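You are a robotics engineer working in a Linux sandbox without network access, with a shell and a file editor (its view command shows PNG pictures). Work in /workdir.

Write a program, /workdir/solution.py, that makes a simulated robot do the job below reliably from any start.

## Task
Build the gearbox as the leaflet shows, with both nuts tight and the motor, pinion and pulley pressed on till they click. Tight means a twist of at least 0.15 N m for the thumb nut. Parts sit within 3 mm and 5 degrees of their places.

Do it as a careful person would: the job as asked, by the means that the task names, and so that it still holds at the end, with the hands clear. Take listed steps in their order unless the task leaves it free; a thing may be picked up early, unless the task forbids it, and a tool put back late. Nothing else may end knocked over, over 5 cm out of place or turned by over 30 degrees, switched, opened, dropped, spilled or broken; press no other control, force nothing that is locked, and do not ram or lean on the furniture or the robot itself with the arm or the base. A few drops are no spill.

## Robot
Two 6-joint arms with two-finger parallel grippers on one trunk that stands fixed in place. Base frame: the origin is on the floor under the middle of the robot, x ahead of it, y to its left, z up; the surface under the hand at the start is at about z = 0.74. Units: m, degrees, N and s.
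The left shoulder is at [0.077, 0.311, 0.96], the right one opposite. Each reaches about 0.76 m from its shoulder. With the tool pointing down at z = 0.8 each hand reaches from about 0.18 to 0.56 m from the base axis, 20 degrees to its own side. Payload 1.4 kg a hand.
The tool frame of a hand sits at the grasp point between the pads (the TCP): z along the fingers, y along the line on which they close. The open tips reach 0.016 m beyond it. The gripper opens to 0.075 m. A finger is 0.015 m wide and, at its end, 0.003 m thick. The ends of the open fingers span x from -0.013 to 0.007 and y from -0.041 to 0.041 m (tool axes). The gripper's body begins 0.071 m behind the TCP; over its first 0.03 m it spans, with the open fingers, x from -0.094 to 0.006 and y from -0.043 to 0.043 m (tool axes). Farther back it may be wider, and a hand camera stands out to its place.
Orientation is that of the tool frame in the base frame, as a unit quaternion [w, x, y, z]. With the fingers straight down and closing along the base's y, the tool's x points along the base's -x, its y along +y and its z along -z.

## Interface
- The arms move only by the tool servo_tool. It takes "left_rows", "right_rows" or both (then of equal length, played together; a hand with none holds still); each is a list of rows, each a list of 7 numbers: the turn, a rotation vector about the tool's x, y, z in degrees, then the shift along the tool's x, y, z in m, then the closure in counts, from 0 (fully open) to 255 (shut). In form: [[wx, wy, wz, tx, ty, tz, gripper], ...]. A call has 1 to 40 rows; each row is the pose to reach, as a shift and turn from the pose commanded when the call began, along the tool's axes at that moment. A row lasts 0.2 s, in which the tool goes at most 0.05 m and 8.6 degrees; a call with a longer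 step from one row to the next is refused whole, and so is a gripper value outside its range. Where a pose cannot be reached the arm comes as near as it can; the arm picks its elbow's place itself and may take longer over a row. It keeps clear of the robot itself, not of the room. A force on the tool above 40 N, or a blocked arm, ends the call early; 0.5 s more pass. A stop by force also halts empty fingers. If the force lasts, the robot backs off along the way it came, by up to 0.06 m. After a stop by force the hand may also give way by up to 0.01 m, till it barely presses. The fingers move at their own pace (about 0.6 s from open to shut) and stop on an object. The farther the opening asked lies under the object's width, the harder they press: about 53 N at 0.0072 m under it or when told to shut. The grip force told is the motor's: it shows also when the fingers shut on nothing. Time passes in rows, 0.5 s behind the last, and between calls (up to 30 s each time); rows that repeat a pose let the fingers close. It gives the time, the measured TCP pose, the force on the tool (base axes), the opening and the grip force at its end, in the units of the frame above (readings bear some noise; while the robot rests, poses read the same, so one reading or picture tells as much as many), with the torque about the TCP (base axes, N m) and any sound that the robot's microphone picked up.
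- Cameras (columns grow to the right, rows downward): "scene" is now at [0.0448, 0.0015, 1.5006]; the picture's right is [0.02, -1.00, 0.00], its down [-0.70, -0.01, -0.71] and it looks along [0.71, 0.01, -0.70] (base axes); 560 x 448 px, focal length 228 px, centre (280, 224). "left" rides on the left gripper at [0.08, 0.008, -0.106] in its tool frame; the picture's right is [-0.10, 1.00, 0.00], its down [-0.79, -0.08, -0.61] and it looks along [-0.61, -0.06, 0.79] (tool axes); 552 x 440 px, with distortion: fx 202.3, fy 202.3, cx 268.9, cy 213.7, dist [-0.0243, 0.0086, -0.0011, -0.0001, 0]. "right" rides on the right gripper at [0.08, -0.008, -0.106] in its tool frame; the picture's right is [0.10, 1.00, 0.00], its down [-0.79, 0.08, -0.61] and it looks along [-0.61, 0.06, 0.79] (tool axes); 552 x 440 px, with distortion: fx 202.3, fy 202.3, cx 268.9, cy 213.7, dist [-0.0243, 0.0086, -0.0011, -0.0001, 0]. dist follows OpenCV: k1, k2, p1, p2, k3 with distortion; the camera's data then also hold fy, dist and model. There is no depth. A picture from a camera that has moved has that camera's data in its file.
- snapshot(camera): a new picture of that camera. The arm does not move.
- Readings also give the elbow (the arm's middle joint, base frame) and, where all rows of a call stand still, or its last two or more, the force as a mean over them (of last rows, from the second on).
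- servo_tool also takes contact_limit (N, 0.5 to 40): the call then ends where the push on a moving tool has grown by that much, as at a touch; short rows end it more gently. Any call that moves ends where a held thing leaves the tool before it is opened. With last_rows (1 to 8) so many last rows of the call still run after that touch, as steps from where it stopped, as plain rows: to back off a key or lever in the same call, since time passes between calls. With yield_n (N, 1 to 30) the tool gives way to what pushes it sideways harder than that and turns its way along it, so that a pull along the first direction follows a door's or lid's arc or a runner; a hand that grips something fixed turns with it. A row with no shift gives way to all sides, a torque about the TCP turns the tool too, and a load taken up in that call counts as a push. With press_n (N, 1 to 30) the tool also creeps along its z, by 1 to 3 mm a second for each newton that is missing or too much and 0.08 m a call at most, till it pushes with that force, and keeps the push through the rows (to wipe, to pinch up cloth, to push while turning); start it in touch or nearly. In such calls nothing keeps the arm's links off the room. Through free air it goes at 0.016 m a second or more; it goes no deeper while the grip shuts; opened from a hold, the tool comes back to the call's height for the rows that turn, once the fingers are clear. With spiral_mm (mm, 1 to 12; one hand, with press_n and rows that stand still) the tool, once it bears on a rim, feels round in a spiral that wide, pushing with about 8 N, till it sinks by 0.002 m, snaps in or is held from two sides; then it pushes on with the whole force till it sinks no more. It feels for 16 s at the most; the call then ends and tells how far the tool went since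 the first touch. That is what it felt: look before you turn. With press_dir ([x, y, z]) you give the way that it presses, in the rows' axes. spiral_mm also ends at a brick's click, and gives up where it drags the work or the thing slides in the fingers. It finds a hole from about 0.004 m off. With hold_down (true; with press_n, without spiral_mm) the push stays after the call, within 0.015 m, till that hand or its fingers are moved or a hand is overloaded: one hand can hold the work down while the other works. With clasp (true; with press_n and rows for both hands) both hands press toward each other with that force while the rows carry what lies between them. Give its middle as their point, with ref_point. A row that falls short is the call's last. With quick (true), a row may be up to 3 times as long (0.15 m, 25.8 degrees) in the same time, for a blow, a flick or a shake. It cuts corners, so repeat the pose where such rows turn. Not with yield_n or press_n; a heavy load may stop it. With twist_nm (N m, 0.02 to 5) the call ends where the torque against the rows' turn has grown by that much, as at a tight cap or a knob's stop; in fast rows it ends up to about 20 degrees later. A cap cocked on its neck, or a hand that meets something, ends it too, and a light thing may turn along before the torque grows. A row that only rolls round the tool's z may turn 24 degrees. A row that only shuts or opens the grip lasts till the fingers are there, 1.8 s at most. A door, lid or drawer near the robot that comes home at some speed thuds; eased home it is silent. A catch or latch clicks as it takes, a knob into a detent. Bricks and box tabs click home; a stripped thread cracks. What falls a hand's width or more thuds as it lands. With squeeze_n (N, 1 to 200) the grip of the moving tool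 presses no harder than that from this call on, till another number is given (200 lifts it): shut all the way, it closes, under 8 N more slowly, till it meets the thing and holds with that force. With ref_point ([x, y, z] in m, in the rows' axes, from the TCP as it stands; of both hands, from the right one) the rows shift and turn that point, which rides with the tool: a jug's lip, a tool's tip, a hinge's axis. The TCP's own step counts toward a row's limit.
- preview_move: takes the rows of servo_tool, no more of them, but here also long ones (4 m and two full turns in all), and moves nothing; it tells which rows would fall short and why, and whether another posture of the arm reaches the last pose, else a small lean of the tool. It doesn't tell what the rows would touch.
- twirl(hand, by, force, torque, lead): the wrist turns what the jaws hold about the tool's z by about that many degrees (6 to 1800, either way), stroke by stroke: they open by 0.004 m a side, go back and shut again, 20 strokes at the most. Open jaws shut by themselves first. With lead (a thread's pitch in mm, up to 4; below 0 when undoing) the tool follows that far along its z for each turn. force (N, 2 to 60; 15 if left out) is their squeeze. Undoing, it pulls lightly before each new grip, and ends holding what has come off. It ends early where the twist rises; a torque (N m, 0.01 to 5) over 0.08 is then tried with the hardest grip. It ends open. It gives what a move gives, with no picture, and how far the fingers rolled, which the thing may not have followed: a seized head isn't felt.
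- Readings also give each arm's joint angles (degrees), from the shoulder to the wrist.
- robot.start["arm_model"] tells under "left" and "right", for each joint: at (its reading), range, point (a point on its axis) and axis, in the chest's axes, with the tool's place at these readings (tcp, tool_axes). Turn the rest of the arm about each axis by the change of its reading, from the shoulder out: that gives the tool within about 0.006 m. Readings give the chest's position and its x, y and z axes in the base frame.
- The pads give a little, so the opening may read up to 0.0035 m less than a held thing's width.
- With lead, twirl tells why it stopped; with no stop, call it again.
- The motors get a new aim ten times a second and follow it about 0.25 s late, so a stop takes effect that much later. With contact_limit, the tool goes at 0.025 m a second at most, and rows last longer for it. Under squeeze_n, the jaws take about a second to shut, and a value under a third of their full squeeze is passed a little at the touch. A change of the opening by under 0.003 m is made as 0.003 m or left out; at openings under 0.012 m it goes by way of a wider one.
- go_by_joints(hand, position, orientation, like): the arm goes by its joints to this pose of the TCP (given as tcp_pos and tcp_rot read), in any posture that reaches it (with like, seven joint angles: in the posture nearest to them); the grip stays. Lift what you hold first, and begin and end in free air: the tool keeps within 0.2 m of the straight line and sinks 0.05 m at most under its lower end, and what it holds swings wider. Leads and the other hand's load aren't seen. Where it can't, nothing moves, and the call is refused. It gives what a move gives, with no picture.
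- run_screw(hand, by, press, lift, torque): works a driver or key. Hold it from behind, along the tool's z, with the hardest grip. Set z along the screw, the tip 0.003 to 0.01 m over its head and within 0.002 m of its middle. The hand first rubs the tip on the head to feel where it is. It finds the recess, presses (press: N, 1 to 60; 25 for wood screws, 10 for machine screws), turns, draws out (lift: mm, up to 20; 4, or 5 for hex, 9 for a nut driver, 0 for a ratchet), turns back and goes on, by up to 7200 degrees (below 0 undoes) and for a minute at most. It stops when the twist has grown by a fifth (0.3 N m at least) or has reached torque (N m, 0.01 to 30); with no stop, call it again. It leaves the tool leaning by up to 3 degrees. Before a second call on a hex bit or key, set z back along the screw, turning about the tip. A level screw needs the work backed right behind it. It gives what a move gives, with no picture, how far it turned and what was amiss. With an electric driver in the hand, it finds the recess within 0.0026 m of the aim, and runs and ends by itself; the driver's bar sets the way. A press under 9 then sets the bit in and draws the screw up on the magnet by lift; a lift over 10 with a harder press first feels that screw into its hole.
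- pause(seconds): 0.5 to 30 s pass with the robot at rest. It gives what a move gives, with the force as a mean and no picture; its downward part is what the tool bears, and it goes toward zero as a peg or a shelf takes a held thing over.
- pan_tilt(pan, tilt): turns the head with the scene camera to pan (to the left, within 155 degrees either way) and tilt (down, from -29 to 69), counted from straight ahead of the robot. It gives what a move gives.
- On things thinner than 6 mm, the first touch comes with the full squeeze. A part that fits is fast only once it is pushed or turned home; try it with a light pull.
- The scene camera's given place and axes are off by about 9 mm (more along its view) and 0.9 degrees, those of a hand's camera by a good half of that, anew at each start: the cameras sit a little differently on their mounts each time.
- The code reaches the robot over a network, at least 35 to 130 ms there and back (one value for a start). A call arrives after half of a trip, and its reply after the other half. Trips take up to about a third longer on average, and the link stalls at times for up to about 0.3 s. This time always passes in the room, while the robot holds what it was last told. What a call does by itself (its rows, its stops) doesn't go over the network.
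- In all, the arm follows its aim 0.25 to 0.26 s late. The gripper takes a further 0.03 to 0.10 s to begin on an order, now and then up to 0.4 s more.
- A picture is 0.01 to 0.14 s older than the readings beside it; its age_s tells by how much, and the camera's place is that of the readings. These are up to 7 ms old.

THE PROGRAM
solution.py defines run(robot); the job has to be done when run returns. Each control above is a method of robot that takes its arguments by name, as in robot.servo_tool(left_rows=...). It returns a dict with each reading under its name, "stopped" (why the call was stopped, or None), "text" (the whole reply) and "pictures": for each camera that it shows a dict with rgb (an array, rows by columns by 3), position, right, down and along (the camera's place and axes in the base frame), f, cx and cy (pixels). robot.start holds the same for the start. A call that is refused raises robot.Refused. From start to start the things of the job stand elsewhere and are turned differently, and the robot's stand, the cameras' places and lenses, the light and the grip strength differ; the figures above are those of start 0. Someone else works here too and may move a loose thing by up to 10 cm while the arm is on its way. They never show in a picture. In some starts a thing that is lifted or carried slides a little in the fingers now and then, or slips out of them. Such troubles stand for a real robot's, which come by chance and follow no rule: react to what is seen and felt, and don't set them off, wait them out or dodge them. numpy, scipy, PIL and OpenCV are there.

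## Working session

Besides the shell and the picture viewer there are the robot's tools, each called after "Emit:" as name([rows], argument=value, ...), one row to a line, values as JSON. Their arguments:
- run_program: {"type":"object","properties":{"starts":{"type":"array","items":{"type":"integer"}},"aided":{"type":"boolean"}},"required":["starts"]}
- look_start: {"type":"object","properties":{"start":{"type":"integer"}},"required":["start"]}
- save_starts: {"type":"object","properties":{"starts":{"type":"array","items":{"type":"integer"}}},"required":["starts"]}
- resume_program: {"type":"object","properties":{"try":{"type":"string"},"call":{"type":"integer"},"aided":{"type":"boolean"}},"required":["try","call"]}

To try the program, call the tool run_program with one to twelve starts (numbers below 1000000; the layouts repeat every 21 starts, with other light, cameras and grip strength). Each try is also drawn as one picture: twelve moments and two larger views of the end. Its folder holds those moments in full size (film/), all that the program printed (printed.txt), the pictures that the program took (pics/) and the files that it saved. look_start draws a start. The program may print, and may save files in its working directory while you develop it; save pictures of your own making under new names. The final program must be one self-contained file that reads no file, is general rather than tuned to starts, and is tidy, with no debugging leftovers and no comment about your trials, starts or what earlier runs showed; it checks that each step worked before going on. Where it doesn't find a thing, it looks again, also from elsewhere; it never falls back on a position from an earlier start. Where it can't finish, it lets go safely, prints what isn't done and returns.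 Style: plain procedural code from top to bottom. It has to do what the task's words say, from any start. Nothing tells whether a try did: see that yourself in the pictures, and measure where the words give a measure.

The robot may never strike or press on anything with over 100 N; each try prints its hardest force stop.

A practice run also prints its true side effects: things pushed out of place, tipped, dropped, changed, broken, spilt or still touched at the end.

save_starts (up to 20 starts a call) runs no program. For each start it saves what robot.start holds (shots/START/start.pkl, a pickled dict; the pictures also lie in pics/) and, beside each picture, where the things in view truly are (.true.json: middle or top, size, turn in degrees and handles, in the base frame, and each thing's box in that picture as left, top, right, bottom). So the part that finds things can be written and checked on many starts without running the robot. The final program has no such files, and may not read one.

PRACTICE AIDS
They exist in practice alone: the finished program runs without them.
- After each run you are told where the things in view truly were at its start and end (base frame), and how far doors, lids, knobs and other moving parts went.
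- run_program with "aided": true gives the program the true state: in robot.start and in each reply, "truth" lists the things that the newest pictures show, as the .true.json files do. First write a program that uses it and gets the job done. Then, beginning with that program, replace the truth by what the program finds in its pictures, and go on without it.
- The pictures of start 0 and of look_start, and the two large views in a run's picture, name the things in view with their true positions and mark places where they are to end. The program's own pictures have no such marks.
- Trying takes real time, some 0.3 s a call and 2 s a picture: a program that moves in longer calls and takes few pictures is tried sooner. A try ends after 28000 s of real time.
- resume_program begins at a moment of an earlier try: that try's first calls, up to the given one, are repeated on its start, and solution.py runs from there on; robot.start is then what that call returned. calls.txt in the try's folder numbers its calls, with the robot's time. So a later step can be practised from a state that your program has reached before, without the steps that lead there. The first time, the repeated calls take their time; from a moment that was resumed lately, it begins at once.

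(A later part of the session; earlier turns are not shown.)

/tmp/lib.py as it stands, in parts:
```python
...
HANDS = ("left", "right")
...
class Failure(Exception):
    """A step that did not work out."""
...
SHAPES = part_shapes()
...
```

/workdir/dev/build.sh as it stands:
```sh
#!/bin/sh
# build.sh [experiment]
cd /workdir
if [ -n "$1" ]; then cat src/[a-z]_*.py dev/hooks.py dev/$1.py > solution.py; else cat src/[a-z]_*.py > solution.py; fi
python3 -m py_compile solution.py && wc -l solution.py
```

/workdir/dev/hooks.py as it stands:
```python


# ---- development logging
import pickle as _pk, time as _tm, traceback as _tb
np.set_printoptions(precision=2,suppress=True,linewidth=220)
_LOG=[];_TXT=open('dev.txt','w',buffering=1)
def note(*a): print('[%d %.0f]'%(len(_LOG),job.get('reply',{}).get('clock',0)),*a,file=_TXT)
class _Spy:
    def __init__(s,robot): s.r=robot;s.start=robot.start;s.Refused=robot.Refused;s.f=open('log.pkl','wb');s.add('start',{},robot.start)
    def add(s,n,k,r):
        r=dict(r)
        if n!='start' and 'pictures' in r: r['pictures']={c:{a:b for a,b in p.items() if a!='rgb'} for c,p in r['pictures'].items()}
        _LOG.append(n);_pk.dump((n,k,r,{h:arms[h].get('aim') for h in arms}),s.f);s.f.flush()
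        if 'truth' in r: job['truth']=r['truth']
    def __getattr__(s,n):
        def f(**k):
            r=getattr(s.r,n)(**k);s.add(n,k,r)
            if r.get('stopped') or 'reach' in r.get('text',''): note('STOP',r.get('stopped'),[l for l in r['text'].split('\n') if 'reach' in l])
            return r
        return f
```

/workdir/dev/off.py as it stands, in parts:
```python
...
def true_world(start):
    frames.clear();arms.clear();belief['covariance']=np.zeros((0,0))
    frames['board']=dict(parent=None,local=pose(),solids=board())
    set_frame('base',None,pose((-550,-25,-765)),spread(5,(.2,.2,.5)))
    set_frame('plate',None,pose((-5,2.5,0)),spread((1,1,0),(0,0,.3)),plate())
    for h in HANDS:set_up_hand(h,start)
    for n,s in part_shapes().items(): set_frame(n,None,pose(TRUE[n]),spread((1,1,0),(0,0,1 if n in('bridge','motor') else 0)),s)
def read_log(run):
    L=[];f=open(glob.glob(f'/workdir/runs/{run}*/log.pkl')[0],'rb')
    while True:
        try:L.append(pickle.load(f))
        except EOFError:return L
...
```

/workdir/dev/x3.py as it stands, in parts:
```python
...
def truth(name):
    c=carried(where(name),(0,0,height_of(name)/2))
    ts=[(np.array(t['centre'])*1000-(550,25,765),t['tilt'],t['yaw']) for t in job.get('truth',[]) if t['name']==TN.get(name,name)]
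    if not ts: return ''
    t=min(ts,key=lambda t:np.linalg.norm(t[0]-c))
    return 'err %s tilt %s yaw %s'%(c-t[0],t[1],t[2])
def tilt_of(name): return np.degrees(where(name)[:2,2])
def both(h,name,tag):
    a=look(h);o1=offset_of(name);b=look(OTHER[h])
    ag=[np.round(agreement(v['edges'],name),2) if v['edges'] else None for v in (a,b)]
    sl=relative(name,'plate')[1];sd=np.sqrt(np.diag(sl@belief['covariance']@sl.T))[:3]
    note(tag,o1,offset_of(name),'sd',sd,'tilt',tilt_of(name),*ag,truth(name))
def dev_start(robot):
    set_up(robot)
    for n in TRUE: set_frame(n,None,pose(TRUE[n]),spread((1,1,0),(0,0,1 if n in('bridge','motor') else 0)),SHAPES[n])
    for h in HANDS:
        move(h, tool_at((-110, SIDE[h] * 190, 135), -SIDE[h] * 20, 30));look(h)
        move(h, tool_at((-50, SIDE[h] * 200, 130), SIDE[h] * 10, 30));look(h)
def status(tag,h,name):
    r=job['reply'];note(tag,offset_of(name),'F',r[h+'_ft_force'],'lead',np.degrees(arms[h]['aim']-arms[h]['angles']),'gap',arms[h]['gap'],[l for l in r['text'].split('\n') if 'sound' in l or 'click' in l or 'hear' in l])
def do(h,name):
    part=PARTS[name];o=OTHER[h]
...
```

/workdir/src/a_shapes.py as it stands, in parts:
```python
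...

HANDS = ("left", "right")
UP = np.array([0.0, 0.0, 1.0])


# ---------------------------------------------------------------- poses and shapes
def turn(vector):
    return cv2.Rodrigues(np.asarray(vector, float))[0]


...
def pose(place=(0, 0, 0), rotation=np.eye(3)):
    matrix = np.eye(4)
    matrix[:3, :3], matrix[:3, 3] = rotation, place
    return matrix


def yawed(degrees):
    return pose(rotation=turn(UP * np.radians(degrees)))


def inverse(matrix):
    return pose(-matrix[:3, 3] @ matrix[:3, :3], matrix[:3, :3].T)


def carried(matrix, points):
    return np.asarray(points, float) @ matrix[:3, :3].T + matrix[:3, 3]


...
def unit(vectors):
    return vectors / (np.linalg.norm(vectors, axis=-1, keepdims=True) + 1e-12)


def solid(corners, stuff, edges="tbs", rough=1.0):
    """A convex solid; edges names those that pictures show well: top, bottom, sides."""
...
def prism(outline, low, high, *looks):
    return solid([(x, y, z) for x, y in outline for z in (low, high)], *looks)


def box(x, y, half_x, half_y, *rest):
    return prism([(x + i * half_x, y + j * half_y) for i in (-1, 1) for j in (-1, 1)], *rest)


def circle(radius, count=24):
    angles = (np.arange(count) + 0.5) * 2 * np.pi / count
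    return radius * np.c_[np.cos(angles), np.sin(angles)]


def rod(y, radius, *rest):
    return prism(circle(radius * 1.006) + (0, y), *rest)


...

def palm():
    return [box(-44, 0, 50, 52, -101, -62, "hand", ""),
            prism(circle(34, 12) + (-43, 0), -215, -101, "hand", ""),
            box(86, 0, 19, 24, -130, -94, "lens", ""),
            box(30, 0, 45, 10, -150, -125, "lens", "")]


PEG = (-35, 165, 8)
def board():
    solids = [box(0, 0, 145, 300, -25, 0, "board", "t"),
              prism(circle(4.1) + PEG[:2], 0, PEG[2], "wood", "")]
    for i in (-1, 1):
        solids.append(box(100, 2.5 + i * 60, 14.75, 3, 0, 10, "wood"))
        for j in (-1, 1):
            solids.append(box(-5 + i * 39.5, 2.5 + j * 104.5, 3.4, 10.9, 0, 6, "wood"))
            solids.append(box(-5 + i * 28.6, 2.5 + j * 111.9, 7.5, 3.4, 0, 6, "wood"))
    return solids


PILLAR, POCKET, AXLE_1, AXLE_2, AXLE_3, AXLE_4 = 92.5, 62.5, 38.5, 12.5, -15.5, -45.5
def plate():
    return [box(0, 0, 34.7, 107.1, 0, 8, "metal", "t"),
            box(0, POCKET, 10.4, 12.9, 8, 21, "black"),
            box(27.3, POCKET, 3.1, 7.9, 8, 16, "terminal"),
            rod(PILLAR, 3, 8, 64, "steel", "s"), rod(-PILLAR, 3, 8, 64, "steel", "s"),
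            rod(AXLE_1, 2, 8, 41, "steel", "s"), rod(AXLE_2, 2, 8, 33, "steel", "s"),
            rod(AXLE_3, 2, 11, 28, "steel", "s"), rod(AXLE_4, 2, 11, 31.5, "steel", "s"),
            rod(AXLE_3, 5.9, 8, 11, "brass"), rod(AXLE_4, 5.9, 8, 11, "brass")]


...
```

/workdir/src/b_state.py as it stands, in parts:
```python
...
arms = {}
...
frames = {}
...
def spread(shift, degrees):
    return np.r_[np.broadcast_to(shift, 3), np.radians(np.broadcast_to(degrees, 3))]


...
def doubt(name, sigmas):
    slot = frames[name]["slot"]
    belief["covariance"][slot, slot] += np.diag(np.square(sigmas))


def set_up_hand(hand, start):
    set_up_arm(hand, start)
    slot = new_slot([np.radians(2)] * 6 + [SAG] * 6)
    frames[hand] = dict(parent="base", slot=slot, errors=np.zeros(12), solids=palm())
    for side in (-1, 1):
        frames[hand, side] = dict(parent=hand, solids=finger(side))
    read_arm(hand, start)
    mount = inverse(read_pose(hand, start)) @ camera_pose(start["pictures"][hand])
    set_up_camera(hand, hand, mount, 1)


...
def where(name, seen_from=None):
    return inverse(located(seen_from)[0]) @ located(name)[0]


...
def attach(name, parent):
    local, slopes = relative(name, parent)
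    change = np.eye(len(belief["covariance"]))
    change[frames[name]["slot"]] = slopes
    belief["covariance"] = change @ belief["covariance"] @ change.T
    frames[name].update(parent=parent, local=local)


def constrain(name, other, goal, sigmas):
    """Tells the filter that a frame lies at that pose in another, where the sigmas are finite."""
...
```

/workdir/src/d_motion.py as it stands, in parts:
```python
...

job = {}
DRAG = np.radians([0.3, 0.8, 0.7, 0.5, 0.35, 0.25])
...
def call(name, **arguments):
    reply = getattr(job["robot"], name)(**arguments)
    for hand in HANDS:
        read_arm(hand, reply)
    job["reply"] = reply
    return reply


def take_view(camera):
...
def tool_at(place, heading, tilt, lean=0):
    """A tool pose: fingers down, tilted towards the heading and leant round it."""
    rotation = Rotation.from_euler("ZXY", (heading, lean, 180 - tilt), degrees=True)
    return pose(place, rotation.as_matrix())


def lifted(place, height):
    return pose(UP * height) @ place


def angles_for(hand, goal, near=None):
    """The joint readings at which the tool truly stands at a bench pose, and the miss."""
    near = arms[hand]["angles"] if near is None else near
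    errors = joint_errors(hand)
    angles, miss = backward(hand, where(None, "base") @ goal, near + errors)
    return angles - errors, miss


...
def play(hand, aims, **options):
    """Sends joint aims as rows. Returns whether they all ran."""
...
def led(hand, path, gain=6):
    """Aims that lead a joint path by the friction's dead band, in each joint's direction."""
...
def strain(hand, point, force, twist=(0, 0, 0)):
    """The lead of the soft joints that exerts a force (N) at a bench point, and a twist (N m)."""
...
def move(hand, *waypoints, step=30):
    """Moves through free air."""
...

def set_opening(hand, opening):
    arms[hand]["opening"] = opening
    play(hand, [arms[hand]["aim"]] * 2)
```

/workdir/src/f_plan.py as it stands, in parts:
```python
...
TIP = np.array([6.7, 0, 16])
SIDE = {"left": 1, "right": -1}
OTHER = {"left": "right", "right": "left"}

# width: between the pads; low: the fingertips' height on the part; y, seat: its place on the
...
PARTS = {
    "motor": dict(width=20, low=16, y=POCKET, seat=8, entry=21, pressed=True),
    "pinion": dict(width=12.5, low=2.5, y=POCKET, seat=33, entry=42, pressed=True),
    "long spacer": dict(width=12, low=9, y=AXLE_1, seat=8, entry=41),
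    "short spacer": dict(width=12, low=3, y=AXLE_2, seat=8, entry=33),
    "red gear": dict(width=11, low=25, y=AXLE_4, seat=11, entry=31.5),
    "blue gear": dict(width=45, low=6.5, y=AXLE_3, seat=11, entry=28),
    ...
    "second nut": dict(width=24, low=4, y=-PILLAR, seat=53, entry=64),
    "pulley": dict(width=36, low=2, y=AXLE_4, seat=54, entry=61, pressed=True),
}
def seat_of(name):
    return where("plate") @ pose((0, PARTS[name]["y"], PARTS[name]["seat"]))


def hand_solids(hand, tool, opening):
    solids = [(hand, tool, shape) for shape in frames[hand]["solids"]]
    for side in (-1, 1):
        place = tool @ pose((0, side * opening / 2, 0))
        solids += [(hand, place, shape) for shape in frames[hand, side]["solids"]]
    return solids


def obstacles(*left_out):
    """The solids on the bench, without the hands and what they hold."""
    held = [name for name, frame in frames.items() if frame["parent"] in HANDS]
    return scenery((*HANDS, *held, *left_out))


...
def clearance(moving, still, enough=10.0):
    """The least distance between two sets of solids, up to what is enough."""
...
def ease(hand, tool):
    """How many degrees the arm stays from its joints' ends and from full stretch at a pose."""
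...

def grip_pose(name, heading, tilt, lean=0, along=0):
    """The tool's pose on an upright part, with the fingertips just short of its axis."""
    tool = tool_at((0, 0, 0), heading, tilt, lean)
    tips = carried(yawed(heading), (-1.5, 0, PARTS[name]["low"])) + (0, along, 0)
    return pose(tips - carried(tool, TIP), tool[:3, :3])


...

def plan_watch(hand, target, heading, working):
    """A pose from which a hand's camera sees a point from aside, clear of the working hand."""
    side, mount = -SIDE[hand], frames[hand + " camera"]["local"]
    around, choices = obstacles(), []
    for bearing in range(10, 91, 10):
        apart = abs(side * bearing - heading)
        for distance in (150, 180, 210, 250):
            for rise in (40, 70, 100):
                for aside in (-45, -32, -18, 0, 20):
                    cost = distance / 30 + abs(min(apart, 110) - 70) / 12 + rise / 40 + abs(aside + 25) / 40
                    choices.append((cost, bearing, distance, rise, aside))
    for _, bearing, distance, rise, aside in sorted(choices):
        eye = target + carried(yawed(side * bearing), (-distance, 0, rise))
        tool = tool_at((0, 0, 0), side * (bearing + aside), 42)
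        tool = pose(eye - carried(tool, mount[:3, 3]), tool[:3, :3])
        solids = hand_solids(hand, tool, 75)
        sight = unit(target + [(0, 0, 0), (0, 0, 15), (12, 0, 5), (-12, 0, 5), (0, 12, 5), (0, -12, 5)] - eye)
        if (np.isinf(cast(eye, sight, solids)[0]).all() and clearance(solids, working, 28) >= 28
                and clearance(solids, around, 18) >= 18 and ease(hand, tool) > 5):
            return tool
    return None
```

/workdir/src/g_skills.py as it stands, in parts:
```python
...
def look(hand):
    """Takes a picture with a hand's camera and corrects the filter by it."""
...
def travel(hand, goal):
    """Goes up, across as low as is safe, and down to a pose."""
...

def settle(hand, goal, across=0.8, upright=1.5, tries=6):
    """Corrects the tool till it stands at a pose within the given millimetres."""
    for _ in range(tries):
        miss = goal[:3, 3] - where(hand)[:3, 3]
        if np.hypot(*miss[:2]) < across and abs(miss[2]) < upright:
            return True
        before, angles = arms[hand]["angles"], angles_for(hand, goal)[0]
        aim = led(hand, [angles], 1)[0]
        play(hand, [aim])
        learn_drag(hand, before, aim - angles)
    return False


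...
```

```bash
cd /workdir && python3 - <<'E'
s=open('src/a_shapes.py').read()
s=s.replace('''    return [box(-44, 0, 50, 52, -101, -62, "hand", ""),
            prism(circle(34, 12) + (-43, 0), -215, -101, "hand", ""),
            box(86, 0, 19, 24, -130, -94, "lens", ""),
            box(30, 0, 45, 10, -150, -125, "lens", "")]''','''    camera = pose((80, 8 * side, -106), turn((0, -0.66, 0)))
    return [box(-44, 0, 50, 52, -101, -62, "hand", ""),
            prism(circle(34, 12) + (-43, 0), -215, -101, "hand", ""),
            solid(carried(camera, box(0, 0, 15, 15, -28, 0, "")["corners"]), "lens", ""),
            box(35, 4 * side, 45, 10, -128, -106, "lens", "")]''').replace('def palm():','def palm(side):')
s=s.replace('prism(circle(4.1) + PEG[:2], 0, PEG[2], "wood", "")]','prism(circle(4.1) + PEG[:2], 0, PEG[2], "wood", ""),\n              prism(circle(1, 6) + PEG[:2], PEG[2], PEG[2] + 5, "steel", "")]')
s=s.replace('rod(AXLE_4, 2, 11, 31.5, "steel", "s")','rod(AXLE_4, 2, 12, 31.5, "steel", "s")').replace('rod(AXLE_4, 5.9, 8, 11, "brass")','rod(AXLE_4, 5.9, 8, 12, "brass")')
s=s.replace('HANDS = ("left", "right")\n','HANDS = ("left", "right")\nSIDE = {"left": 1, "right": -1}\nOTHER = {"left": "right", "right": "left"}\n')
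open('src/a_shapes.py','w').write(s)
s=open('src/b_state.py').read()
s=s.replace('solids=palm())','solids=palm(SIDE[hand]))')
open('src/b_state.py','w').write(s)
s=open('src/d_motion.py').read()
s=s.replace('''    job["reply"] = reply
''','''    job["reply"] = reply
    job["heard"] += " " + str(reply.get("heard", ""))
''').replace('job = {}','job = dict(heard="")')
open('src/d_motion.py','w').write(s)

s=open('src/f_plan.py').read()
s=s.replace('''SIDE = {"left": 1, "right": -1}
OTHER = {"left": "right", "right": "left"}
''','')
s=s.replace('y=POCKET, seat=33','y=POCKET, seat=35').replace('y=AXLE_4, seat=11','y=AXLE_4, seat=12').replace('seat=54, entry=61','seat=54, entry=62')
a=s.index('def grip_pose');b=s.index('def plan_watch')
s=s[:a]+'''def grip_pose(name, heading, tilt, lean=0):
    """The tool's pose on an upright part, with the fingertips just short of its axis."""
    tool = tool_at((0, 0, 0), heading, tilt, lean)
    tips = carried(yawed(heading), (-1.5, 0, PARTS[name]["low"]))
    return pose(tips - carried(tool, TIP), tool[:3, :3])


def best_heading(hand, name, place, tilt, opening, around):
    """The worth and the heading of the grip with most room and reach on a round part."""
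    choices = [(-np.inf, 0)]
    for heading in SIDE[hand] * np.arange(-100, 61, 10):
        tool = pose(place[:3, 3]) @ grip_pose(name, heading, tilt)
        reach = min(ease(hand, tool), ease(hand, lifted(tool, 40)))
        if reach > 5:
            room = clearance(hand_solids(hand, tool, opening), around, 5)
            choices.append((room + min(room, 2) + min(reach, 55) / 8
                            - abs(heading + SIDE[hand] * 25) / 80, heading))
    return max(choices)


def plan_grip(name):
    """The hand, the tilt and the headings at the part and at its seat."""
    width, here = PARTS[name]["width"], where(name)
    hand = "left" if here[1, 3] > 0 else "right"
    around = [solid for solid in obstacles(name) if solid[2]["stuff"] != "board"]
    plans = []
    for tilt in (26, 31, 36, 42):
        one, fetch = best_heading(hand, name, here, tilt, width + 16, around)
        two, put = best_heading(hand, name, seat_of(name), tilt, width + 5, around)
        plans.append((one + two - tilt / 5, hand, tilt, fetch, put))
    return max(plans)[1:]


'''+s[b:]
open('src/f_plan.py','w').write(s)

s=open('src/g_skills.py').read()
a=s.index('def settle');b=s.index('ORDER =')
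s=s[:a]+'''def settle(hand, goal, across=0.8, upright=1.5, tries=4):
    """Comes down to a pose again and again, each time aiming off by the last miss.

    Friction repeats itself only when every joint arrives from the same side."""
    arm = arms[hand]
    angles = angles_for(hand, goal)[0]
    rise = angles_for(hand, lifted(goal, 6))[0] - angles
    away = rise + 2.2 * DRAG * np.sign(rise)
    for attempt in range(tries + 1):
        miss = goal[:3, 3] - where(hand)[:3, 3]
        note('   settle', miss)
        if np.hypot(*miss[:2]) < across and abs(miss[2]) < upright:
            return True
        if attempt < tries:
            aim = arm["aim"] + (angles - arm["angles"]) * (1 if attempt < 2 else 0.6)
            play(hand, [aim + share * away for share in (1, 1, 0.5, 0.2, 0)])
    return False


def lower(hand, depth, step=3):
    """Goes on down from a settled pose, with the joints' lead unchanged."""
    arm, start = arms[hand], where(hand)
    depths = np.linspace(0, depth, int(abs(depth) / step) + 2)[1:]
    play(hand, [arm["aim"] + angles_for(hand, lifted(start, -d))[0] - arm["angles"] for d in depths])


'''+s[b:]
open('src/g_skills.py','w').write(s)
E
cat > src/h_parts.py <<'E'


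# ---------------------------------------------------------------- handling parts

def height_of(name):
    return max(shape["corners"][:, 2].max() for shape in SHAPES[name])


def heading_of(tool):
    return np.degrees(np.arctan2(-tool[0, 1], tool[1, 1]))


def standing(name):
    """A part's pose, without its turn if it is round."""
    return where(name) if name in ("motor", "bridge") else pose(where(name)[:3, 3])


def take_hold(hand, name):
    """Tells the filter that the part now rides between the pads."""
    if name not in ("motor", "bridge"):
        frames[name].update(parent=None, local=standing(name) @ yawed(heading_of(where(hand))))
    attach(name, hand)
    local = frames[name]["local"]
    if name == "bridge":
        doubt(name, spread((1, 2, 1), 2))
        return
    doubt(name, spread((0.4, 2, 0.4), (2, 1, 2)))
    axis = unit(local[:3, 2] * (1, 0, 1))
    square = pose(local[:3, 3] * (1, 0, 1), turn(np.cross(local[:3, 2], axis)) @ local[:3, :3])
    constrain(name, hand, square, spread((np.inf, 0.15, np.inf), (0.4, np.inf, 0.4)))


def pick(hand, name, grip):
    part = PARTS[name]
    above = height_of(name) - part["low"] + 12
    look(hand)
    move(hand, lifted(standing(name) @ grip, above - 4), standing(name) @ grip, step=10)
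    look(hand)
    settle(hand, standing(name) @ grip, 1.5, 1.3, 6)
    note('pick', name, where(name)[:3, 3], 'off', where(hand)[:3, 3] - (standing(name) @ grip)[:3, 3])
    set_opening(hand, 0, squeeze_n=200)
    note('gap', arms[hand]["gap"], job["reply"][hand + "_finger_force"])
    if abs(arms[hand]["gap"] - part["width"] + 1) > 3.5:
        raise Failure("the fingers missed the " + name)
    take_hold(hand, name)
    move(hand, lifted(where(hand), 25), step=10)


def tool_over(hand, name, height, in_hand=None):
    """The tool's pose that holds a part upright over its seat, with its foot at a height."""
    goal = lifted(seat_of(name), height - PARTS[name]["seat"])
    if name not in ("motor", "bridge"):
        goal = goal @ yawed(arms[hand]["heading"])
    return goal @ inverse(frames[name]["local"])


def offset_of(name):
    """How far a part's foot is from its seat."""
    return where(name)[:3, 3] - seat_of(name)[:3, 3]


def watch(hand, target, heading, working):
    goal = plan_watch(hand, target, heading, working)
    if goal is not None:
        arms[hand]["opening"] = 75
        travel(hand, goal)
        look(hand)
    else: note('NO WATCH')


def pushing(hand, name, newtons):
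    return strain(hand, where(name)[:3, 3], (0, 0, -newtons))


def wiggle(hand, name, radius, degrees=0):
    """Presses a part lightly on what it rests on and moves it round in small circles."""
    arm, tool = arms[hand], where(hand)
    goal = tool_over(hand, name, where(name)[2, 3] - 1)
    middle = angles_for(hand, goal)[0] + arm["drag"].mean(0) + pushing(hand, name, 3.5)
    aims = []
    for angle in np.arange(12) * np.pi / 3:
        moved = pose(tool[:3, 3] + radius * np.array([np.cos(angle), np.sin(angle), 0]),
                     turn(UP * np.radians(degrees) * np.sin(1.5 * angle)) @ tool[:3, :3])
        aims.append(middle + angles_for(hand, moved)[0] - arm["angles"])
    play(hand, aims + [middle])
E
sed -i 's/^def set_opening(hand, opening):/def set_opening(hand, opening, **options):/; s/    play(hand, \[arms\[hand\]\["aim"\]\] \* 2)/    play(hand, [arms[hand]["aim"]] * 2, **options)/' src/d_motion.py
python3 - <<'E'
s=open('/workdir/dev/x3.py').read()
open('/workdir/dev/common.py','w').write(s[:s.index('def do(')].replace("[l for l in r['text'].split('\\n') if 'sound' in l or 'click' in l or 'hear' in l]","r.get('heard','')"))
E
sed -i 's#dev/hooks.py#dev/hooks.py dev/common.py#' dev/build.sh
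cat > dev/x5.py <<'E'
def do(name):
    part=PARTS[name];lean=0;nut='nut' in name
    if name=='bridge': h,tilt,fetch,put,lean='left',42,-90,-90,24
    elif name=='motor': h,tilt,fetch,put='left',31,0,0
    else: h,tilt,fetch,put=plan_grip(name)
    if nut:
        tilt=32;put=40 if part['y']>0 else 70
        if part['y']>0: h='right';put=0
    note('=====',name,h,tilt,fetch,put);o=OTHER[h]
    grip=grip_pose(name,fetch,tilt,lean);arms[h]['heading']=put
    arms[h]["opening"] = min(part["width"] + 16, 75)
    travel(h,lifted(standing(name)@grip,height_of(name)-part['low']+15))
    tgt=seat_of(name)[:3,3]*(1,1,0)+UP*part['entry']
    gp=seat_of(name)@grip_pose(name,put,tilt,lean)
    work=sum([hand_solids(h,lifted(gp,z),40) for z in (0,part['entry']-part['seat']+30)],[])
    watch(o,tgt,put,work)
    pick(h,name,grip);look(h);note('lifted',tilt_of(name),truth(name))
    travel(h,tool_over(h,name,part['entry']+8));both(h,name,'hover')
    dz=part['entry']-part['seat'];job['heard']=''
    for att in range(4):
        settle(h,tool_over(h,name,part['entry']+4),1,2,2);both(h,name,'ready')
        settle(h,tool_over(h,name,part['entry']+4),0.7,2,3)
        lower(h,offset_of(name)[2]-dz+5,2);status('down',h,name)
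        if offset_of(name)[2]<dz-3: break
        both(h,name,'stuck')
        for r in (1.5,2.5):
            wiggle(h,name,r,0.8*(name=='bridge'));status('wiggle%g'%r,h,name)
            if offset_of(name)[2]<dz-2.5 or nut: break
        if offset_of(name)[2]<dz-2.5 or nut: break
        move(h,tool_over(h,name,part['entry']+8),step=8)
    else: raise Failure('no entry')
    if nut:
        both(h,name,'nut on');return h,tilt
    z=offset_of(name)[2]+part['seat']
    path=[angles_for(h,tool_over(h,name,zz))[0] for zz in np.linspace(z,part['seat'],int(max(z-part['seat'],0)/3)+2)[1:]]
    play(h,led(h,path,2));status('seat',h,name)
    for f in (3,6,9,12,15,18,21,24,27) if part.get('pressed') else (3,):
        if 'snap' in job['heard']: break
        play(h,[angles_for(h,tool_over(h,name,part['seat']))[0]+arms[h]['drag'].mean(0)+pushing(h,name,f)]*2);status('press%d'%f,h,name)
        if job['reply']['stopped']: break
    play(h,[angles_for(h,tool_over(h,name,part['seat']))[0]+arms[h]['drag'].mean(0)+pushing(h,name,1.5)]*2)
    both(h,name,'pressed')
    attach(name,'plate');doubt(name,spread((.5,.5,2),1))
    set_opening(h,part['width']+7);move(h,lifted(where(h),height_of(name)-part['low']+18),step=10)
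    both(h,name,'left')
def screw(h,name,tilt,h0,h1,n):
    part=PARTS[name];arm=arms[h];o=OTHER[h]
    travel(o,tool_at((-110, SIDE[o] * 250, 135), 0, 30))
    for k in range(n):
        z=where(name)[2,3]
        axis=seat_of(name)[:3,3]*(1,1,0)+UP*z
        hs=heading_of(where(h)) if k==0 else h0
        start=where(h) if k==0 else pose(axis)@grip_pose(name,h0,tilt)
        def about(d): return pose(axis)@yawed(d)@pose(-axis)@(tool_over(h,name,z) if k==0 else start)
        path=[arm['angles']]
        ds=np.linspace(0,h1-hs,int(abs(h1-hs)/7)+2)[1:]
        for d in ds: path.append(angles_for(h,about(d),path[-1])[0])
        aims=led(h,path[1:]);q=arm['angles']
        for i in range(len(aims)):
            arm['angles']=path[i+1];aims[i]=aims[i]+strain(h,axis,(0,0,-3))
        arm['angles']=q
        play(h,aims,squeeze_n=14);r=job['reply']
        status('turned %d'%k,h,name);note('     M',r[h+'_moment'],'head',heading_of(where(h)),r[h+'_finger_force'])
        attach(name,'plate');constrain(name,'plate',pose((0,part['y'],0),frames[name]['local'][:3,:3]),spread((.3,.3,np.inf),(1,1,np.inf)));doubt(name,spread((.3,.3,1),.5))
        set_opening(h,38)
        look(h);note('     open',offset_of(name),truth(name))
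        axis=seat_of(name)[:3,3]*(1,1,0)+UP*where(name)[2,3]
        path=[arm['angles']]
        for d in np.linspace(h1,h0,int(abs(h1-h0)/7.5)+2)[1:]: path.append(angles_for(h,pose(axis+UP*1)@grip_pose(name,d,tilt),path[-1])[0])
        play(h,led(h,path[1:]));look(h)
        note('     back',offset_of(name),truth(name),where(h)[:3,3]-(pose(axis)@grip_pose(name,h0,tilt))[:3,3])
        set_opening(h,0,squeeze_n=14);attach(name,h)
def run(robot):
    robot=_Spy(robot);dev_start(robot)
    try:
        for n in list(PARTS)[:11]: do(n)
        h,tilt=do('second nut')
        screw(h,'second nut',tilt,70,-30,12)
    except Exception: note(_tb.format_exc())
E
dev/build.sh x5; cd dev; cat > v5.py <<'E'
from off import *
L=read_log('009_start1');true_world(L[0][2])
for n in PARTS:
    t=time.time()
    if n not in('bridge',): 
        h,tilt,f,p=plan_grip(n);print(n,h,tilt,f,p,'%.1fs'%(time.time()-t),'ease',ease(h,where(n)@grip_pose(n,f,tilt)),ease(h,seat_of(n)@grip_pose(n,p,tilt)), clearance(hand_solids(h,seat_of(n)@grip_pose(n,p,tilt),PARTS[n]['width']+5),obstacles(n)))
    frames[n]['local']=seat_of(n)
E
python3 v5.py
```

```text
1347 solution.py
motor left 31 -90 0 0.6s ease 56.209147371140716 57.815730896971345 2.578859588890758
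pinion left 31 -50 -20 0.6s ease 56.737298979334724 59.857240977954675 4.424778546797715
long spacer left 26 -20 -90 0.6s ease 53.14302454046934 23.131153309096412 3.845259388878005
short spacer left 42 -20 -20 0.8s ease 57.73912769288853 62.249222920816564 3.0
red gear right 36 90 30 0.6s ease 60.02945729796939 56.08514385703806 6.005212938915882
blue gear left 42 -80 -70 0.6s ease 54.531171842660854 52.95159585498865 4.705963811398538
yellow gear left 42 -20 -70 0.7s ease 62.06485918109344 56.39102963838718 4.70596381139854
white gear left 42 -50 -70 0.6s ease 56.65061485031339 58.745394330859085 4.70596381139854
first sleeve right 42 30 20 1.1s ease 59.347677023648615 21.237133402485597 5.422920108193892
second sleeve right 42 20 30 0.9s ease 53.17331903354402 58.94477611489346 6.507430052041201
first nut right 42 100 30 1.1s ease 62.65623827539221 23.686895737253693 3.999999999999993
second nut right 31 30 20 0.6s ease 54.84482942017979 53.709716157526046 4.0000000000000036
pulley right 36 30 60 0.7s ease 57.87022293182184 47.41350658095325 5.525830975112903
```

```bash
cd /workdir && python3 - <<'E'
s=open('src/f_plan.py').read()
s=s.replace('''    hand = "left" if here[1, 3] > 0 else "right"
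''','')
s=s.replace('''    for tilt in (26, 31, 36, 42):
        one, fetch = best_heading(hand, name, here, tilt, width + 16, around)
        two, put = best_heading(hand, name, seat_of(name), tilt, width + 5, around)
        plans.append((one + two - tilt / 5, hand, tilt, fetch, put))
''','''    for hand in HANDS:
        for tilt in (26, 31, 36, 42, 48):
            one, fetch = best_heading(hand, name, here, tilt, width + 16, around)
            two, put = best_heading(hand, name, seat_of(name), tilt, width + 5, around)
            plans.append((one + two - tilt / 5, hand, tilt, fetch, put))
''').replace('min(reach, 55) / 8\n','min(reach, 52) / 8 + min(reach, 35) / 10\n').replace('heading + SIDE[hand] * 25) / 80','heading + SIDE[hand] * 25) / 40')
open('src/f_plan.py','w').write(s)
E
cd dev; python3 v5.py
```

```text
motor left 31 -80 0 2.0s ease 51.00871451756106 57.815730896971345 2.578859588890758
pinion left 31 -30 -20 2.5s ease 51.86751747881239 59.857240977954675 4.424778546797715
long spacer left 26 -20 -80 2.7s ease 53.14302454046934 31.13736597723154 2.1120489885239992
short spacer left 36 -20 -20 2.7s ease 46.76155735588448 61.480298674053515 3.0
red gear right 36 80 30 2.3s ease 53.17568531954892 56.08514385703806 6.005212938915882
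blue gear left 42 -80 -70 2.5s ease 54.531171842660854 52.95159585498865 4.705963811398538
yellow gear left 42 -20 -70 2.6s ease 62.06485918109344 56.39102963838718 4.70596381139854
white gear left 36 -30 -70 2.4s ease 53.6351412796718 51.151864998216695 4.19465015726697
first sleeve right 48 30 20 2.3s ease 51.58989427350339 37.06081015568006 5.174439826415582
second sleeve right 42 20 30 2.4s ease 53.17331903354402 58.94477611489346 6.507430052041201
first nut left 42 -40 -20 2.2s ease 53.81479619017922 53.45129846862615 3.999999999999993
second nut right 31 30 20 2.3s ease 54.84482942017979 53.709716157526046 4.0000000000000036
pulley right 36 30 60 2.5s ease 57.87022293182184 47.41350658095325 5.525830975112903
```

```bash
cd /workdir && dev/build.sh x5
```

```text
1347 solution.py
```

Emit:
run_program(starts=[1,2], aided=true)

```text
start 1: the program ran to its end; ended at 489 s after 349 calls; force stops 0; side effects: gbx bridge is still touched; picture: runs/011_start1/film.png
truly, at the start (base frame, m): white double gear middle [0.547, 0.27, 0.772], turned -90.0 degrees; yellow double gear middle [0.629, 0.27, 0.772], turned -90.0 degrees; blue double gear middle [0.465, 0.27, 0.772], turned -90.0 degrees; red output gear middle [0.465, -0.22, 0.79], turned -90.0 degrees; long spacer middle [0.575, 0.19, 0.774], turned -90.0 degrees; short spacer middle [0.635, 0.19, 0.77], turned -90.0 degrees; pillar sleeve middle [0.575, -0.145, 0.785], turned -90.0 degrees; pillar sleeve middle [0.635, -0.145, 0.785], turned -90.0 degrees; bridge bar middle [0.65, 0.027, 0.777], turned -90.0 degrees; gearbox motor middle [0.455, 0.19, 0.782], turned -90.0 degrees; pinion gear middle [0.515, 0.19, 0.778], turned -90.0 degrees; thumb nut middle [0.455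, -0.145, 0.772], turned -90.0 degrees; thumb nut middle [0.515, -0.145, 0.772], turned -90.0 degrees; output pulley middle [0.56, -0.22, 0.771], turned -90.0 degrees
truly, at the end (base frame, m): white double gear middle [0.544, 0.067, 0.799], turned -128.0 degrees; yellow double gear middle [0.544, 0.04, 0.791], turned -141.0 degrees; blue double gear middle [0.544, 0.012, 0.783], turned -80.0 degrees; red output gear middle [0.544, -0.018, 0.802], turned -130.0 degrees; long spacer middle [0.544, 0.067, 0.782], turned -148.0 degrees; short spacer middle [0.544, 0.041, 0.778], turned -89.0 degrees; pillar sleeve middle [0.544, 0.12, 0.793], turned -96.0 degrees; pillar sleeve middle [0.544, -0.064, 0.793], turned -81.0 degrees; bridge bar middle [0.645, 0.029, 0.794], turned -90.0 degrees; gearbox motor middle [0.544, 0.091, 0.79], turned -89.0 degrees; pinion gear middle [0.544, 0.091, 0.805], turned -97.0 degrees; thumb nut middle [0.455, -0.145, 0.772], turned -90.0 degrees; thumb nut middle [0.515, -0.145, 0.772], turned -90.0 degrees; output pulley middle [0.56, -0.22, 0.771], turned -90.0 degrees; gearbox plate middle [0.544, 0.028, 0.797], turned -90.0 degrees; gearbox board middle [0.55, 0.025, 0.759], turned -90.0 degrees

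start 2: the program ran to its end; ended at 450 s after 326 calls; force stops 0; side effects: gbx board is still touched; picture: runs/011_start2/film.png
truly, at the start (base frame, m): white double gear middle [0.547, 0.27, 0.772], turned -90.0 degrees; yellow double gear middle [0.629, 0.27, 0.772], turned -90.0 degrees; blue double gear middle [0.465, 0.27, 0.772], turned -90.0 degrees; red output gear middle [0.465, -0.22, 0.79], turned -90.0 degrees; long spacer middle [0.575, 0.19, 0.774], turned -90.0 degrees; short spacer middle [0.635, 0.19, 0.77], turned -90.0 degrees; pillar sleeve middle [0.575, -0.145, 0.785], turned -90.0 degrees; pillar sleeve middle [0.635, -0.145, 0.785], turned -90.0 degrees; bridge bar middle [0.65, 0.028, 0.777], turned -90.0 degrees; gearbox motor middle [0.455, 0.19, 0.782], turned -90.0 degrees; pinion gear middle [0.515, 0.19, 0.778], turned -90.0 degrees; thumb nut middle [0.455, -0.145, 0.772], turned -90.0 degrees; thumb nut middle [0.515, -0.145, 0.772], turned -90.0 degrees; output pulley middle [0.56, -0.22, 0.771], turned -90.0 degrees
truly, at the end (base frame, m): white double gear middle [0.544, 0.066, 0.799], turned -127.0 degrees; yellow double gear middle [0.544, 0.04, 0.791], turned -140.0 degrees; blue double gear middle [0.544, 0.012, 0.783], turned -90.0 degrees; red output gear middle [0.544, -0.018, 0.802], turned -139.0 degrees; long spacer middle [0.544, 0.066, 0.782], turned -67.0 degrees; short spacer middle [0.544, 0.04, 0.778], turned -89.0 degrees; pillar sleeve middle [0.544, 0.12, 0.793], turned -109.0 degrees; pillar sleeve middle [0.544, -0.065, 0.793], turned -81.0 degrees; bridge bar middle [0.662, 0.026, 0.777], turned -92.0 degrees; gearbox motor middle [0.544, 0.09, 0.79], turned -90.0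 degrees; pinion gear middle [0.544, 0.09, 0.805], turned -86.0 degrees; thumb nut middle [0.455, -0.145, 0.772], turned -90.0 degrees; thumb nut middle [0.515, -0.145, 0.772], turned -90.0 degrees; output pulley middle [0.56, -0.22, 0.771], turned -90.0 degrees; gearbox board middle [0.55, 0.025, 0.759], turned -90.0 degrees; gearbox plate middle [0.544, 0.028, 0.797], turned -90.0 degrees
```

```bash
cd /workdir; grep -v "settle\|ready\|hover\|lifted\|gap 1\?[0-9.]* [0-9.]*$" runs/011_start1/dev.txt | sed 's/lead \[[^]]*\]//; s/sd \[[^]]*\]//; s/  */ /g; s/\(\.[0-9][0-9]\)[0-9]*/\1/g' | cut -c1-170
```

```text
[13 16] ===== motor left 31 0 0
[20 28] pick motor [-94.81 164.71 0. ] off [-0.45 -0.94 0.22]
[40 53] press15 [-2.93 -0. -3.29] F [0.2, -0.4, 12.8] gap 18.59 snap
[43 54] pressed [0.72 0.05 0.7 ] [0.69 0.05 0.72] tilt [ 0.19 -0.11] [ 0.57 42. ] [1. 5.] err [ 0.68 -0.02 0.72] tilt 0 yaw -89.0
[47 58] left [ 0.66 -0.09 -0.05] [ 0.32 -0.04 0.25] tilt [-0.36 -0.05] [ 0.76 54. ] [ 0.76 29. ] err [ 0.12 -0.08 0.25] tilt 0 yaw -89.0
[47 58] ===== pinion left 26 -20 -30
[54 73] pick pinion [-34.87 165.21 8. ] off [0.08 1.04 0.62]
[69 90] stuck [0.87 0.3 6.68] [0.85 0.32 6.65] tilt [0.14 0.25] [ 0.96 27. ] [ 0.79 19. ] err [0.75 0.34 0.65] tilt 0 yaw -97.0
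[76 100] press15 [-2.67 0.2 -3.59] F [1.6, -0.8, 13.9] gap 9.9 snap
[79 101] pressed [-0.16 0.14 -0.12] [-0.16 0.15 -0.13] tilt [0.04 0.39] [ 0.59 27. ] [ 0.58 19. ] err [ 0.71 0.19 -0.14] tilt 0 yaw -97.0
[83 106] left [-0.21 0.17 -0.07] [-0.2 0.16 -0.08] tilt [0.3 0.34] [ 0.71 48. ] [ 0.74 31. ] err [ 0.68 0.21 -0.08] tilt 0 yaw -97.0
[83 106] ===== long spacer left 26 -20 -80
[89 117] pick long spacer [ 25.13 165.15 0. ] off [-0.89 0.42 0.6 ]
[105 137] stuck [ 0. 0.49 33.06] [ 0.02 0.42 32.96] tilt [ 0.15 -0.14] [ 0.63 30. ] [ 0.94 18. ] err [-0.15 -0.55 0.46] tilt 0 yaw -148.0
[111 145] pressed [-0.2 0.62 0.27] [-0.18 0.53 0.21] tilt [0.1 0.01] [0.5 4. ] [ 1. 19.] err [ 0.64 -0.41 -0.29] tilt 0 yaw -148.0
[115 149] left [-0.29 0.54 -0.18] [-0.11 0.34 0.11] tilt [-0.06 0.18] [ 0.77 13. ] [ 0.85 33. ] err [ 0.67 -0.56 0.61] tilt 0 yaw -148.0
[115 149] ===== short spacer left 36 -20 -20
[121 163] pick short spacer [ 85.43 165.24 0. ] off [ 0.01 0.73 -0.36]
[137 182] stuck [ 2.04 -3.4 28.26] [ 1.96 -3.37 28.29] tilt [-0.63 0.54] [ 0.58 26. ] [ 0.93 14. ] err [ 0.67 -0.2 -0.21] tilt 1 yaw -89.0
[150 202] stuck [ 0.3 0.31 26.43] [ 0.3 0.31 26.44] tilt [-0.3 0.16] [ 0.7 27. ] [ 0.86 14. ] err [ 0.02 -0.53 -0.06] tilt 0 yaw -89.0
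[156 210] pressed [-0.23 0.4 0.2 ] [-0.22 0.4 0.2 ] tilt [0.13 0.15] [ 0.75 24. ] [ 1. 11.] err [ 0.54 -0.44 -0.3 ] tilt 0 yaw -89.0
[160 214] left [-0.07 0.28 -0.04] [-0.21 0.34 0.04] tilt [0.35 0.07] [ 0.95 44. ] [ 0.86 28. ] err [ 0.56 -0.5 0.54] tilt 0 yaw -89.0
[160 214] ===== red gear right 36 70 30
[168 230] pick red gear [ -84.83 -245.01 0. ] off [-0.38 0.65 -0.82]
[182 246] stuck [ 0.24 0.42 22.28] [ 0.18 0.39 22.34] tilt [-0.06 -0.2 ] [ 0.79 164. ] [ 0.94 97. ] err [-0.06 -0.51 0.34] tilt 0 yaw -130.0
[188 254] pressed [-0.38 0.13 0.16] [-0.38 0.13 0.17] tilt [ 0.2 -0.02] [ 0.77 164. ] [ 0.83 84. ] err [0.48 0.32 0.17] tilt 0 yaw -130.0
[192 259] left [-0.43 -0.2 0.12] [-0.3 -0.09 0.04] tilt [0.2 0.04] [ 0.76 195. ] [ 0.9 117. ] err [ 0.56 -0.87 0.04] tilt 0 yaw -130.0
[192 259] ===== blue gear left 42 -80 -70
[200 277] pick blue gear [-84.93 244.94 0. ] off [-0.68 0.73 -0.93]
[215 293] pressed [-0.01 -0.55 0. ] [-0.02 -0.52 0.03] tilt [0.12 0.01] [ 0.56 104. ] [ 0.56 61. ] err [ 0.73 -0.3 0.03] tilt 0 yaw -80.0
[219 298] left [ 0. -0.32 0.06] [-0.08 0. 0.24] tilt [ 0.26 -0.49] [ 0.82 127. ] [ 0.7 82. ] err [0.69 0.16 0.24] tilt 0 yaw -80.0
[219 298] ===== yellow gear left 36 -20 -70
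[225 309] pick yellow gear [ 79.52 245.37 0. ] off [-0.1 -0.76 0.05]
[242 329] pressed [-0.19 -0.08 0.14] [-0.2 -0.08 0.13] tilt [-0.16 -0.19] [ 0.71 79. ] [ 0.73 60. ] err [ 0.49 -0.87 0.13] tilt 1 yaw -141.0
[246 333] left [-0.04 0.06 0.35] [-0.02 -0.16 0.15] tilt [ 0.24 -0.47] [ 0.91 116. ] [ 0.88 77. ] err [0.7 0.02 0.15] tilt 0 yaw -141.0
[246 333] ===== white gear left 36 -30 -70
[252 344] pick white gear [ -2.69 245.28 0. ] off [ 0.01 0.31 -0.76]
[268 364] stuck [-0.34 -1. 16.14] [-0.36 -0.95 16.13] tilt [-0.14 0.04] [ 0.8 95. ] [ 0.82 60. ] err [ 0.29 -0.7 0.13] tilt 0 yaw -130.0
[274 371] pressed [-0.33 0.14 0.43] [-0.32 0.12 0.41] tilt [-0.06 -0.17] [ 0.51 68. ] [ 0.68 50. ] err [ 0.34 -0.66 0.41] tilt 0 yaw -130.0
[278 375] left [-0.3 0.17 0.34] [-0.31 0.14 0.27] tilt [ 0.31 -0.37] [ 0.75 88. ] [ 0.78 69. ] err [ 0.39 -0.66 0.27] tilt 0 yaw -128.0
[278 375] ===== first sleeve right 48 30 20
[284 389] pick first sleeve [ 25.12 -170.09 0. ] off [0.21 0.74 0.96]
[303 416] pressed [-0.35 -0.09 0.15] [-0.27 -0.06 0.15] tilt [-0.18 -0.13] [ 1. 48.] [ 0.92 26. ] err [0.26 0.16 0.15] tilt 0 yaw -96.0
[307 420] left [-0.02 0.15 0.17] [-0.1 0.1 0.22] tilt [-0.13 -0.11] [ 0.96 73. ] [ 0.76 42. ] err [0.44 0.32 0.22] tilt 0 yaw -96.0
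[307 420] ===== second sleeve right 42 20 30
[313 433] pick second sleeve [ 85.12 -170.16 0. ] off [-0.49 -0.89 -0.09]
[331 457] pressed [-0.18 0.42 0.29] [-0.2 0.41 0.3 ] tilt [-0.08 -0.29] [ 1. 46.] [ 1. 27.] err [ 0.52 -0.42 0.3 ] tilt 1 yaw -81.0
[335 461] left [-0.07 0.65 0.13] [-0.23 0.52 0.19] tilt [-0.32 -0.2 ] [ 0.94 72. ] [ 1. 46.] err [ 0.4 -0.27 0.19] tilt 0 yaw -81.0
[335 461] ===== bridge left 42 -90 -90
[347 485] pick bridge [99.43 2.58 10. ] off [ 1.45 -1.37 1.96]
[350 488] Traceback (most recent call last):
 File "solution.py", line 1344, in run
 for n in list(PARTS)[:11]: do(n)
 ~~^^^
 File "solution.py", line 1286, in do
 ~~~~~~^^^^^^^^^^^^^^^^^^^^^^^^^^^^^^^^^^^^^
 File "solution.py", line 1094, in travel
 raise Failure("the way is blocked")
<run_path>.Failure: the way is blocked
```

```bash
cd /workdir && ls -l --time-style=full-iso runs/011_start1/pics/*.png | awk '{print $7,$9}' | sed -n '1p;5p;20p;40p;60p;80p;100p;120p;$p'; ls -l --time-style=full-iso runs/011_start2/ runs/010_start1 runs/009_start1| awk '{print $7,$9}'; head -5 runs/011_start1/calls.txt; f(){ sed 's/lead \[[^]]*\]//; s/sd \[[^]]*\]//; s/  */ /g; s/\(\.[0-9][0-9]\)[0-9]*/\1/g' | cut -c1-150; }; grep -A30 "===== bridge" runs/011_start1/dev.txt | f | head -14; grep -A30 "===== bridge" runs/011_start2/dev.txt | f | head -14; grep -h "snap\|wiggle\|down" runs/011_start*/dev.txt | f
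```

```text
00:00:00.000000000 runs/011_start1/pics/000_left.png
00:00:00.000000000 runs/011_start1/pics/006_left.png
00:00:00.000000000 runs/011_start1/pics/055_right.png
00:00:00.000000000 runs/011_start1/pics/114_right.png
00:00:00.000000000 runs/011_start1/pics/170_right.png
00:00:00.000000000 runs/011_start1/pics/223_left.png
00:00:00.000000000 runs/011_start1/pics/270_right.png
00:00:00.000000000 runs/011_start1/pics/320_right.png
00:00:00.000000000 runs/011_start1/pics/393_left.png
 
 
00:00:00.000000000 calls.txt
11:20:59.852673305 dev.txt
11:21:41.476674826 film
00:00:00.000000000 film.png
11:20:59.584673295 log.pkl
11:20:59.572772472 pics
10:57:22.172621490 printed.txt
10:57:21.613518809 solution.py
 
 
 
00:00:00.000000000 calls.txt
11:38:35.551348041 dev.txt
11:38:55.048712602 film
00:00:00.000000000 film.png
11:38:35.551348041 log.pkl
11:30:07.754979278 pics
11:29:59.960693045 printed.txt
11:29:59.346050289 solution.py
 
 
 
00:00:00.000000000 calls.txt
12:13:01.240787389 dev.txt
12:15:24.572792628 film
00:00:00.000000000 film.png
12:13:01.236787389 log.pkl
12:11:35.892894243 pics
11:42:38.627155282 printed.txt
11:42:38.076578075 solution.py
1 1.1 s go_by_joints
2 2.2 s go_by_joints
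3 3.3 s pan_tilt
4 3.5 s snapshot
5 6.7 s servo_tool
[335 461] ===== bridge left 42 -90 -90
[341 474] settle [-1.88 0.03 -2.14]
[342 477] settle [-3.64 -3.13 -2.23]
[343 478] settle [-2.1 1.02 -2.27]
[344 480] settle [-0.07 -0.82 -2.02]
[345 482] settle [-2.45 1.49 -2.41]
[346 484] settle [-1.54 1.27 -2.41]
[347 485] settle [-1.45 1.37 -1.96]
[347 485] pick bridge [99.43 2.58 10. ] off [ 1.45 -1.37 1.96]
[348 487] gap 20.7 51.8
[350 488] lifted [ 0.74 -0.56] err [3.44 0.22 2.69] tilt 1 yaw -90.0
[350 488] Traceback (most recent call last):
 File "solution.py", line 1344, in run
 for n in list(PARTS)[:11]: do(n)
[314 425] ===== bridge left 42 -90 -90
[320 438] settle [-1.17 0.85 -4.06]
[321 441] settle [-4.11 -1.65 -3.93]
[322 442] settle [-4.88 0.32 -3.81]
[323 444] settle [-2.08 0.67 -4.19]
[324 446] settle [-2.42 3.12 -3.5 ]
[325 447] settle [-0.51 2.01 -2.01]
[326 449] settle [-0.85 -0.96 -2.38]
[326 449] pick bridge [99.49 2.46 10. ] off [0.85 0.96 2.38]
[327 450] gap 0.0 46.1
[327 450] Traceback (most recent call last):
 File "solution.py", line 1344, in run
 for n in list(PARTS)[:11]: do(n)
 ~~^^^
[34 46] down [0.59 0.32 7.61] F [0.4, 0.6, 1.3] gap 18.59 
[40 53] press15 [-2.93 -0. -3.29] F [0.2, -0.4, 12.8] gap 18.59 snap
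[67 90] down [0.98 0.63 6.73] F [2.7, -0.9, 2.0] gap 9.9 
[70 94] wiggle1.5 [-0.95 -1.02 1.47] F [6.1, -3.6, 1.5] gap 9.9 
[76 100] press15 [-2.67 0.2 -3.59] F [1.6, -0.8, 13.9] gap 9.9 snap
[103 137] down [ 0.32 0.73 32.99] F [0.2, -0.4, 1.8] gap 10.20 
[106 141] wiggle1.5 [-0.74 -0.02 23.23] F [5.5, -1.6, 0.8] gap 10.20 
[135 182] down [ 2.07 -3.07 27.77] F [-0.8, 1.2, 3.9] gap 10.20 
[138 186] wiggle1.5 [ 2.06 -1.95 28.5 ] F [1.2, -1.5, 2.7] gap 10.20 
[139 189] wiggle2.5 [ 0.19 -1.09 28.41] F [1.7, -1.1, 3.1] gap 10.20 
[148 202] down [ 0.43 0.63 26.03] F [-3.1, 1.4, 3.9] gap 10.20 
[151 206] wiggle1.5 [-1.52 -0.3 21.87] F [1.3, -0.5, 1.3] gap 10.20 
[180 246] down [ 0.54 -0.15 21.77] F [-0.6, 1.0, 4.4] gap 9.9 
[183 250] wiggle1.5 [-1.13 0.07 15.17] F [-1.0, -0.7, 0.2] gap 9.9 
[210 290] down [-0.08 -0.01 11.3 ] F [0.8, 0.3, 1.3] gap 42.0 
[237 325] down [-0.11 -0.27 10.29] F [-0.2, 0.9, 1.0] gap 38.4 
[266 364] down [-0.36 -1.19 15.99] F [-0.6, 1.5, 2.9] gap 34.2 
[269 368] wiggle1.5 [-0.37 1.13 10.53] F [0.8, -1.3, 1.1] gap 34.2 
[298 409] down [ 0.08 -0.08 52.94] F [2.2, 1.7, 1.0] gap 12.3 
[326 450] down [-0.25 -0.9 50.19] F [0.3, 0.5, 1.5] gap 12.0 
[33 44] down [0.64 0.5 9.09] F [-0.1, -1.5, 2.3] gap 18.4 
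[38 50] press12 [-2.25 0.39 -0.71] F [-1.1, 0.7, 10.7] gap 18.4 snap
[65 85] down [ 0.22 -0.6 6.08] F [1.0, 0.6, 2.7] gap 9.70 
[68 89] wiggle1.5 [-0.72 0.6 1.59] F [2.8, -1.7, 1.0] gap 9.70 
[73 94] press12 [-2.07 1.33 -1.04] F [0.9, -0.7, 12.0] gap 9.70 snap
[101 132] down [-0.53 -0.35 26.91] F [0.5, 0.0, 1.4] gap 10.1 
[129 169] down [-0.19 -0.54 19.75] F [2.0, -0.5, 2.2] gap 10.1 
[156 207] down [ 0.3 0.29 21.79] F [0.7, -0.7, 5.7] gap 9.70 
[159 211] wiggle1.5 [-0.73 -1.41 14.1 ] F [1.1, 0.7, 0.1] gap 9.70 
[187 252] down [-0.03 -0.29 11.88] F [-1.1, 1.4, 1.4] gap 42.5 
[215 289] down [-0.26 -0.95 15.59] F [-1.0, 1.9, 4.1] gap 38.3 
[218 294] wiggle1.5 [0.11 2.63 8.97] F [-2.9, 0.3, 1.5] gap 38.3 
[243 326] down [-0.37 -0.82 7.84] F [-0.8, 0.1, 1.3] gap 34.0 
[272 367] down [-0.32 -0.66 55.38] F [-0.4, -1.1, 1.7] gap 13.0 
[275 371] wiggle1.5 [-1.29 -0.68 46.41] F [2.4, 2.5, 0.9] gap 13.0 
[305 414] down [-0.87 0.4 50.53] F [-2.6, -1.7, 1.2] gap 12.1 
```

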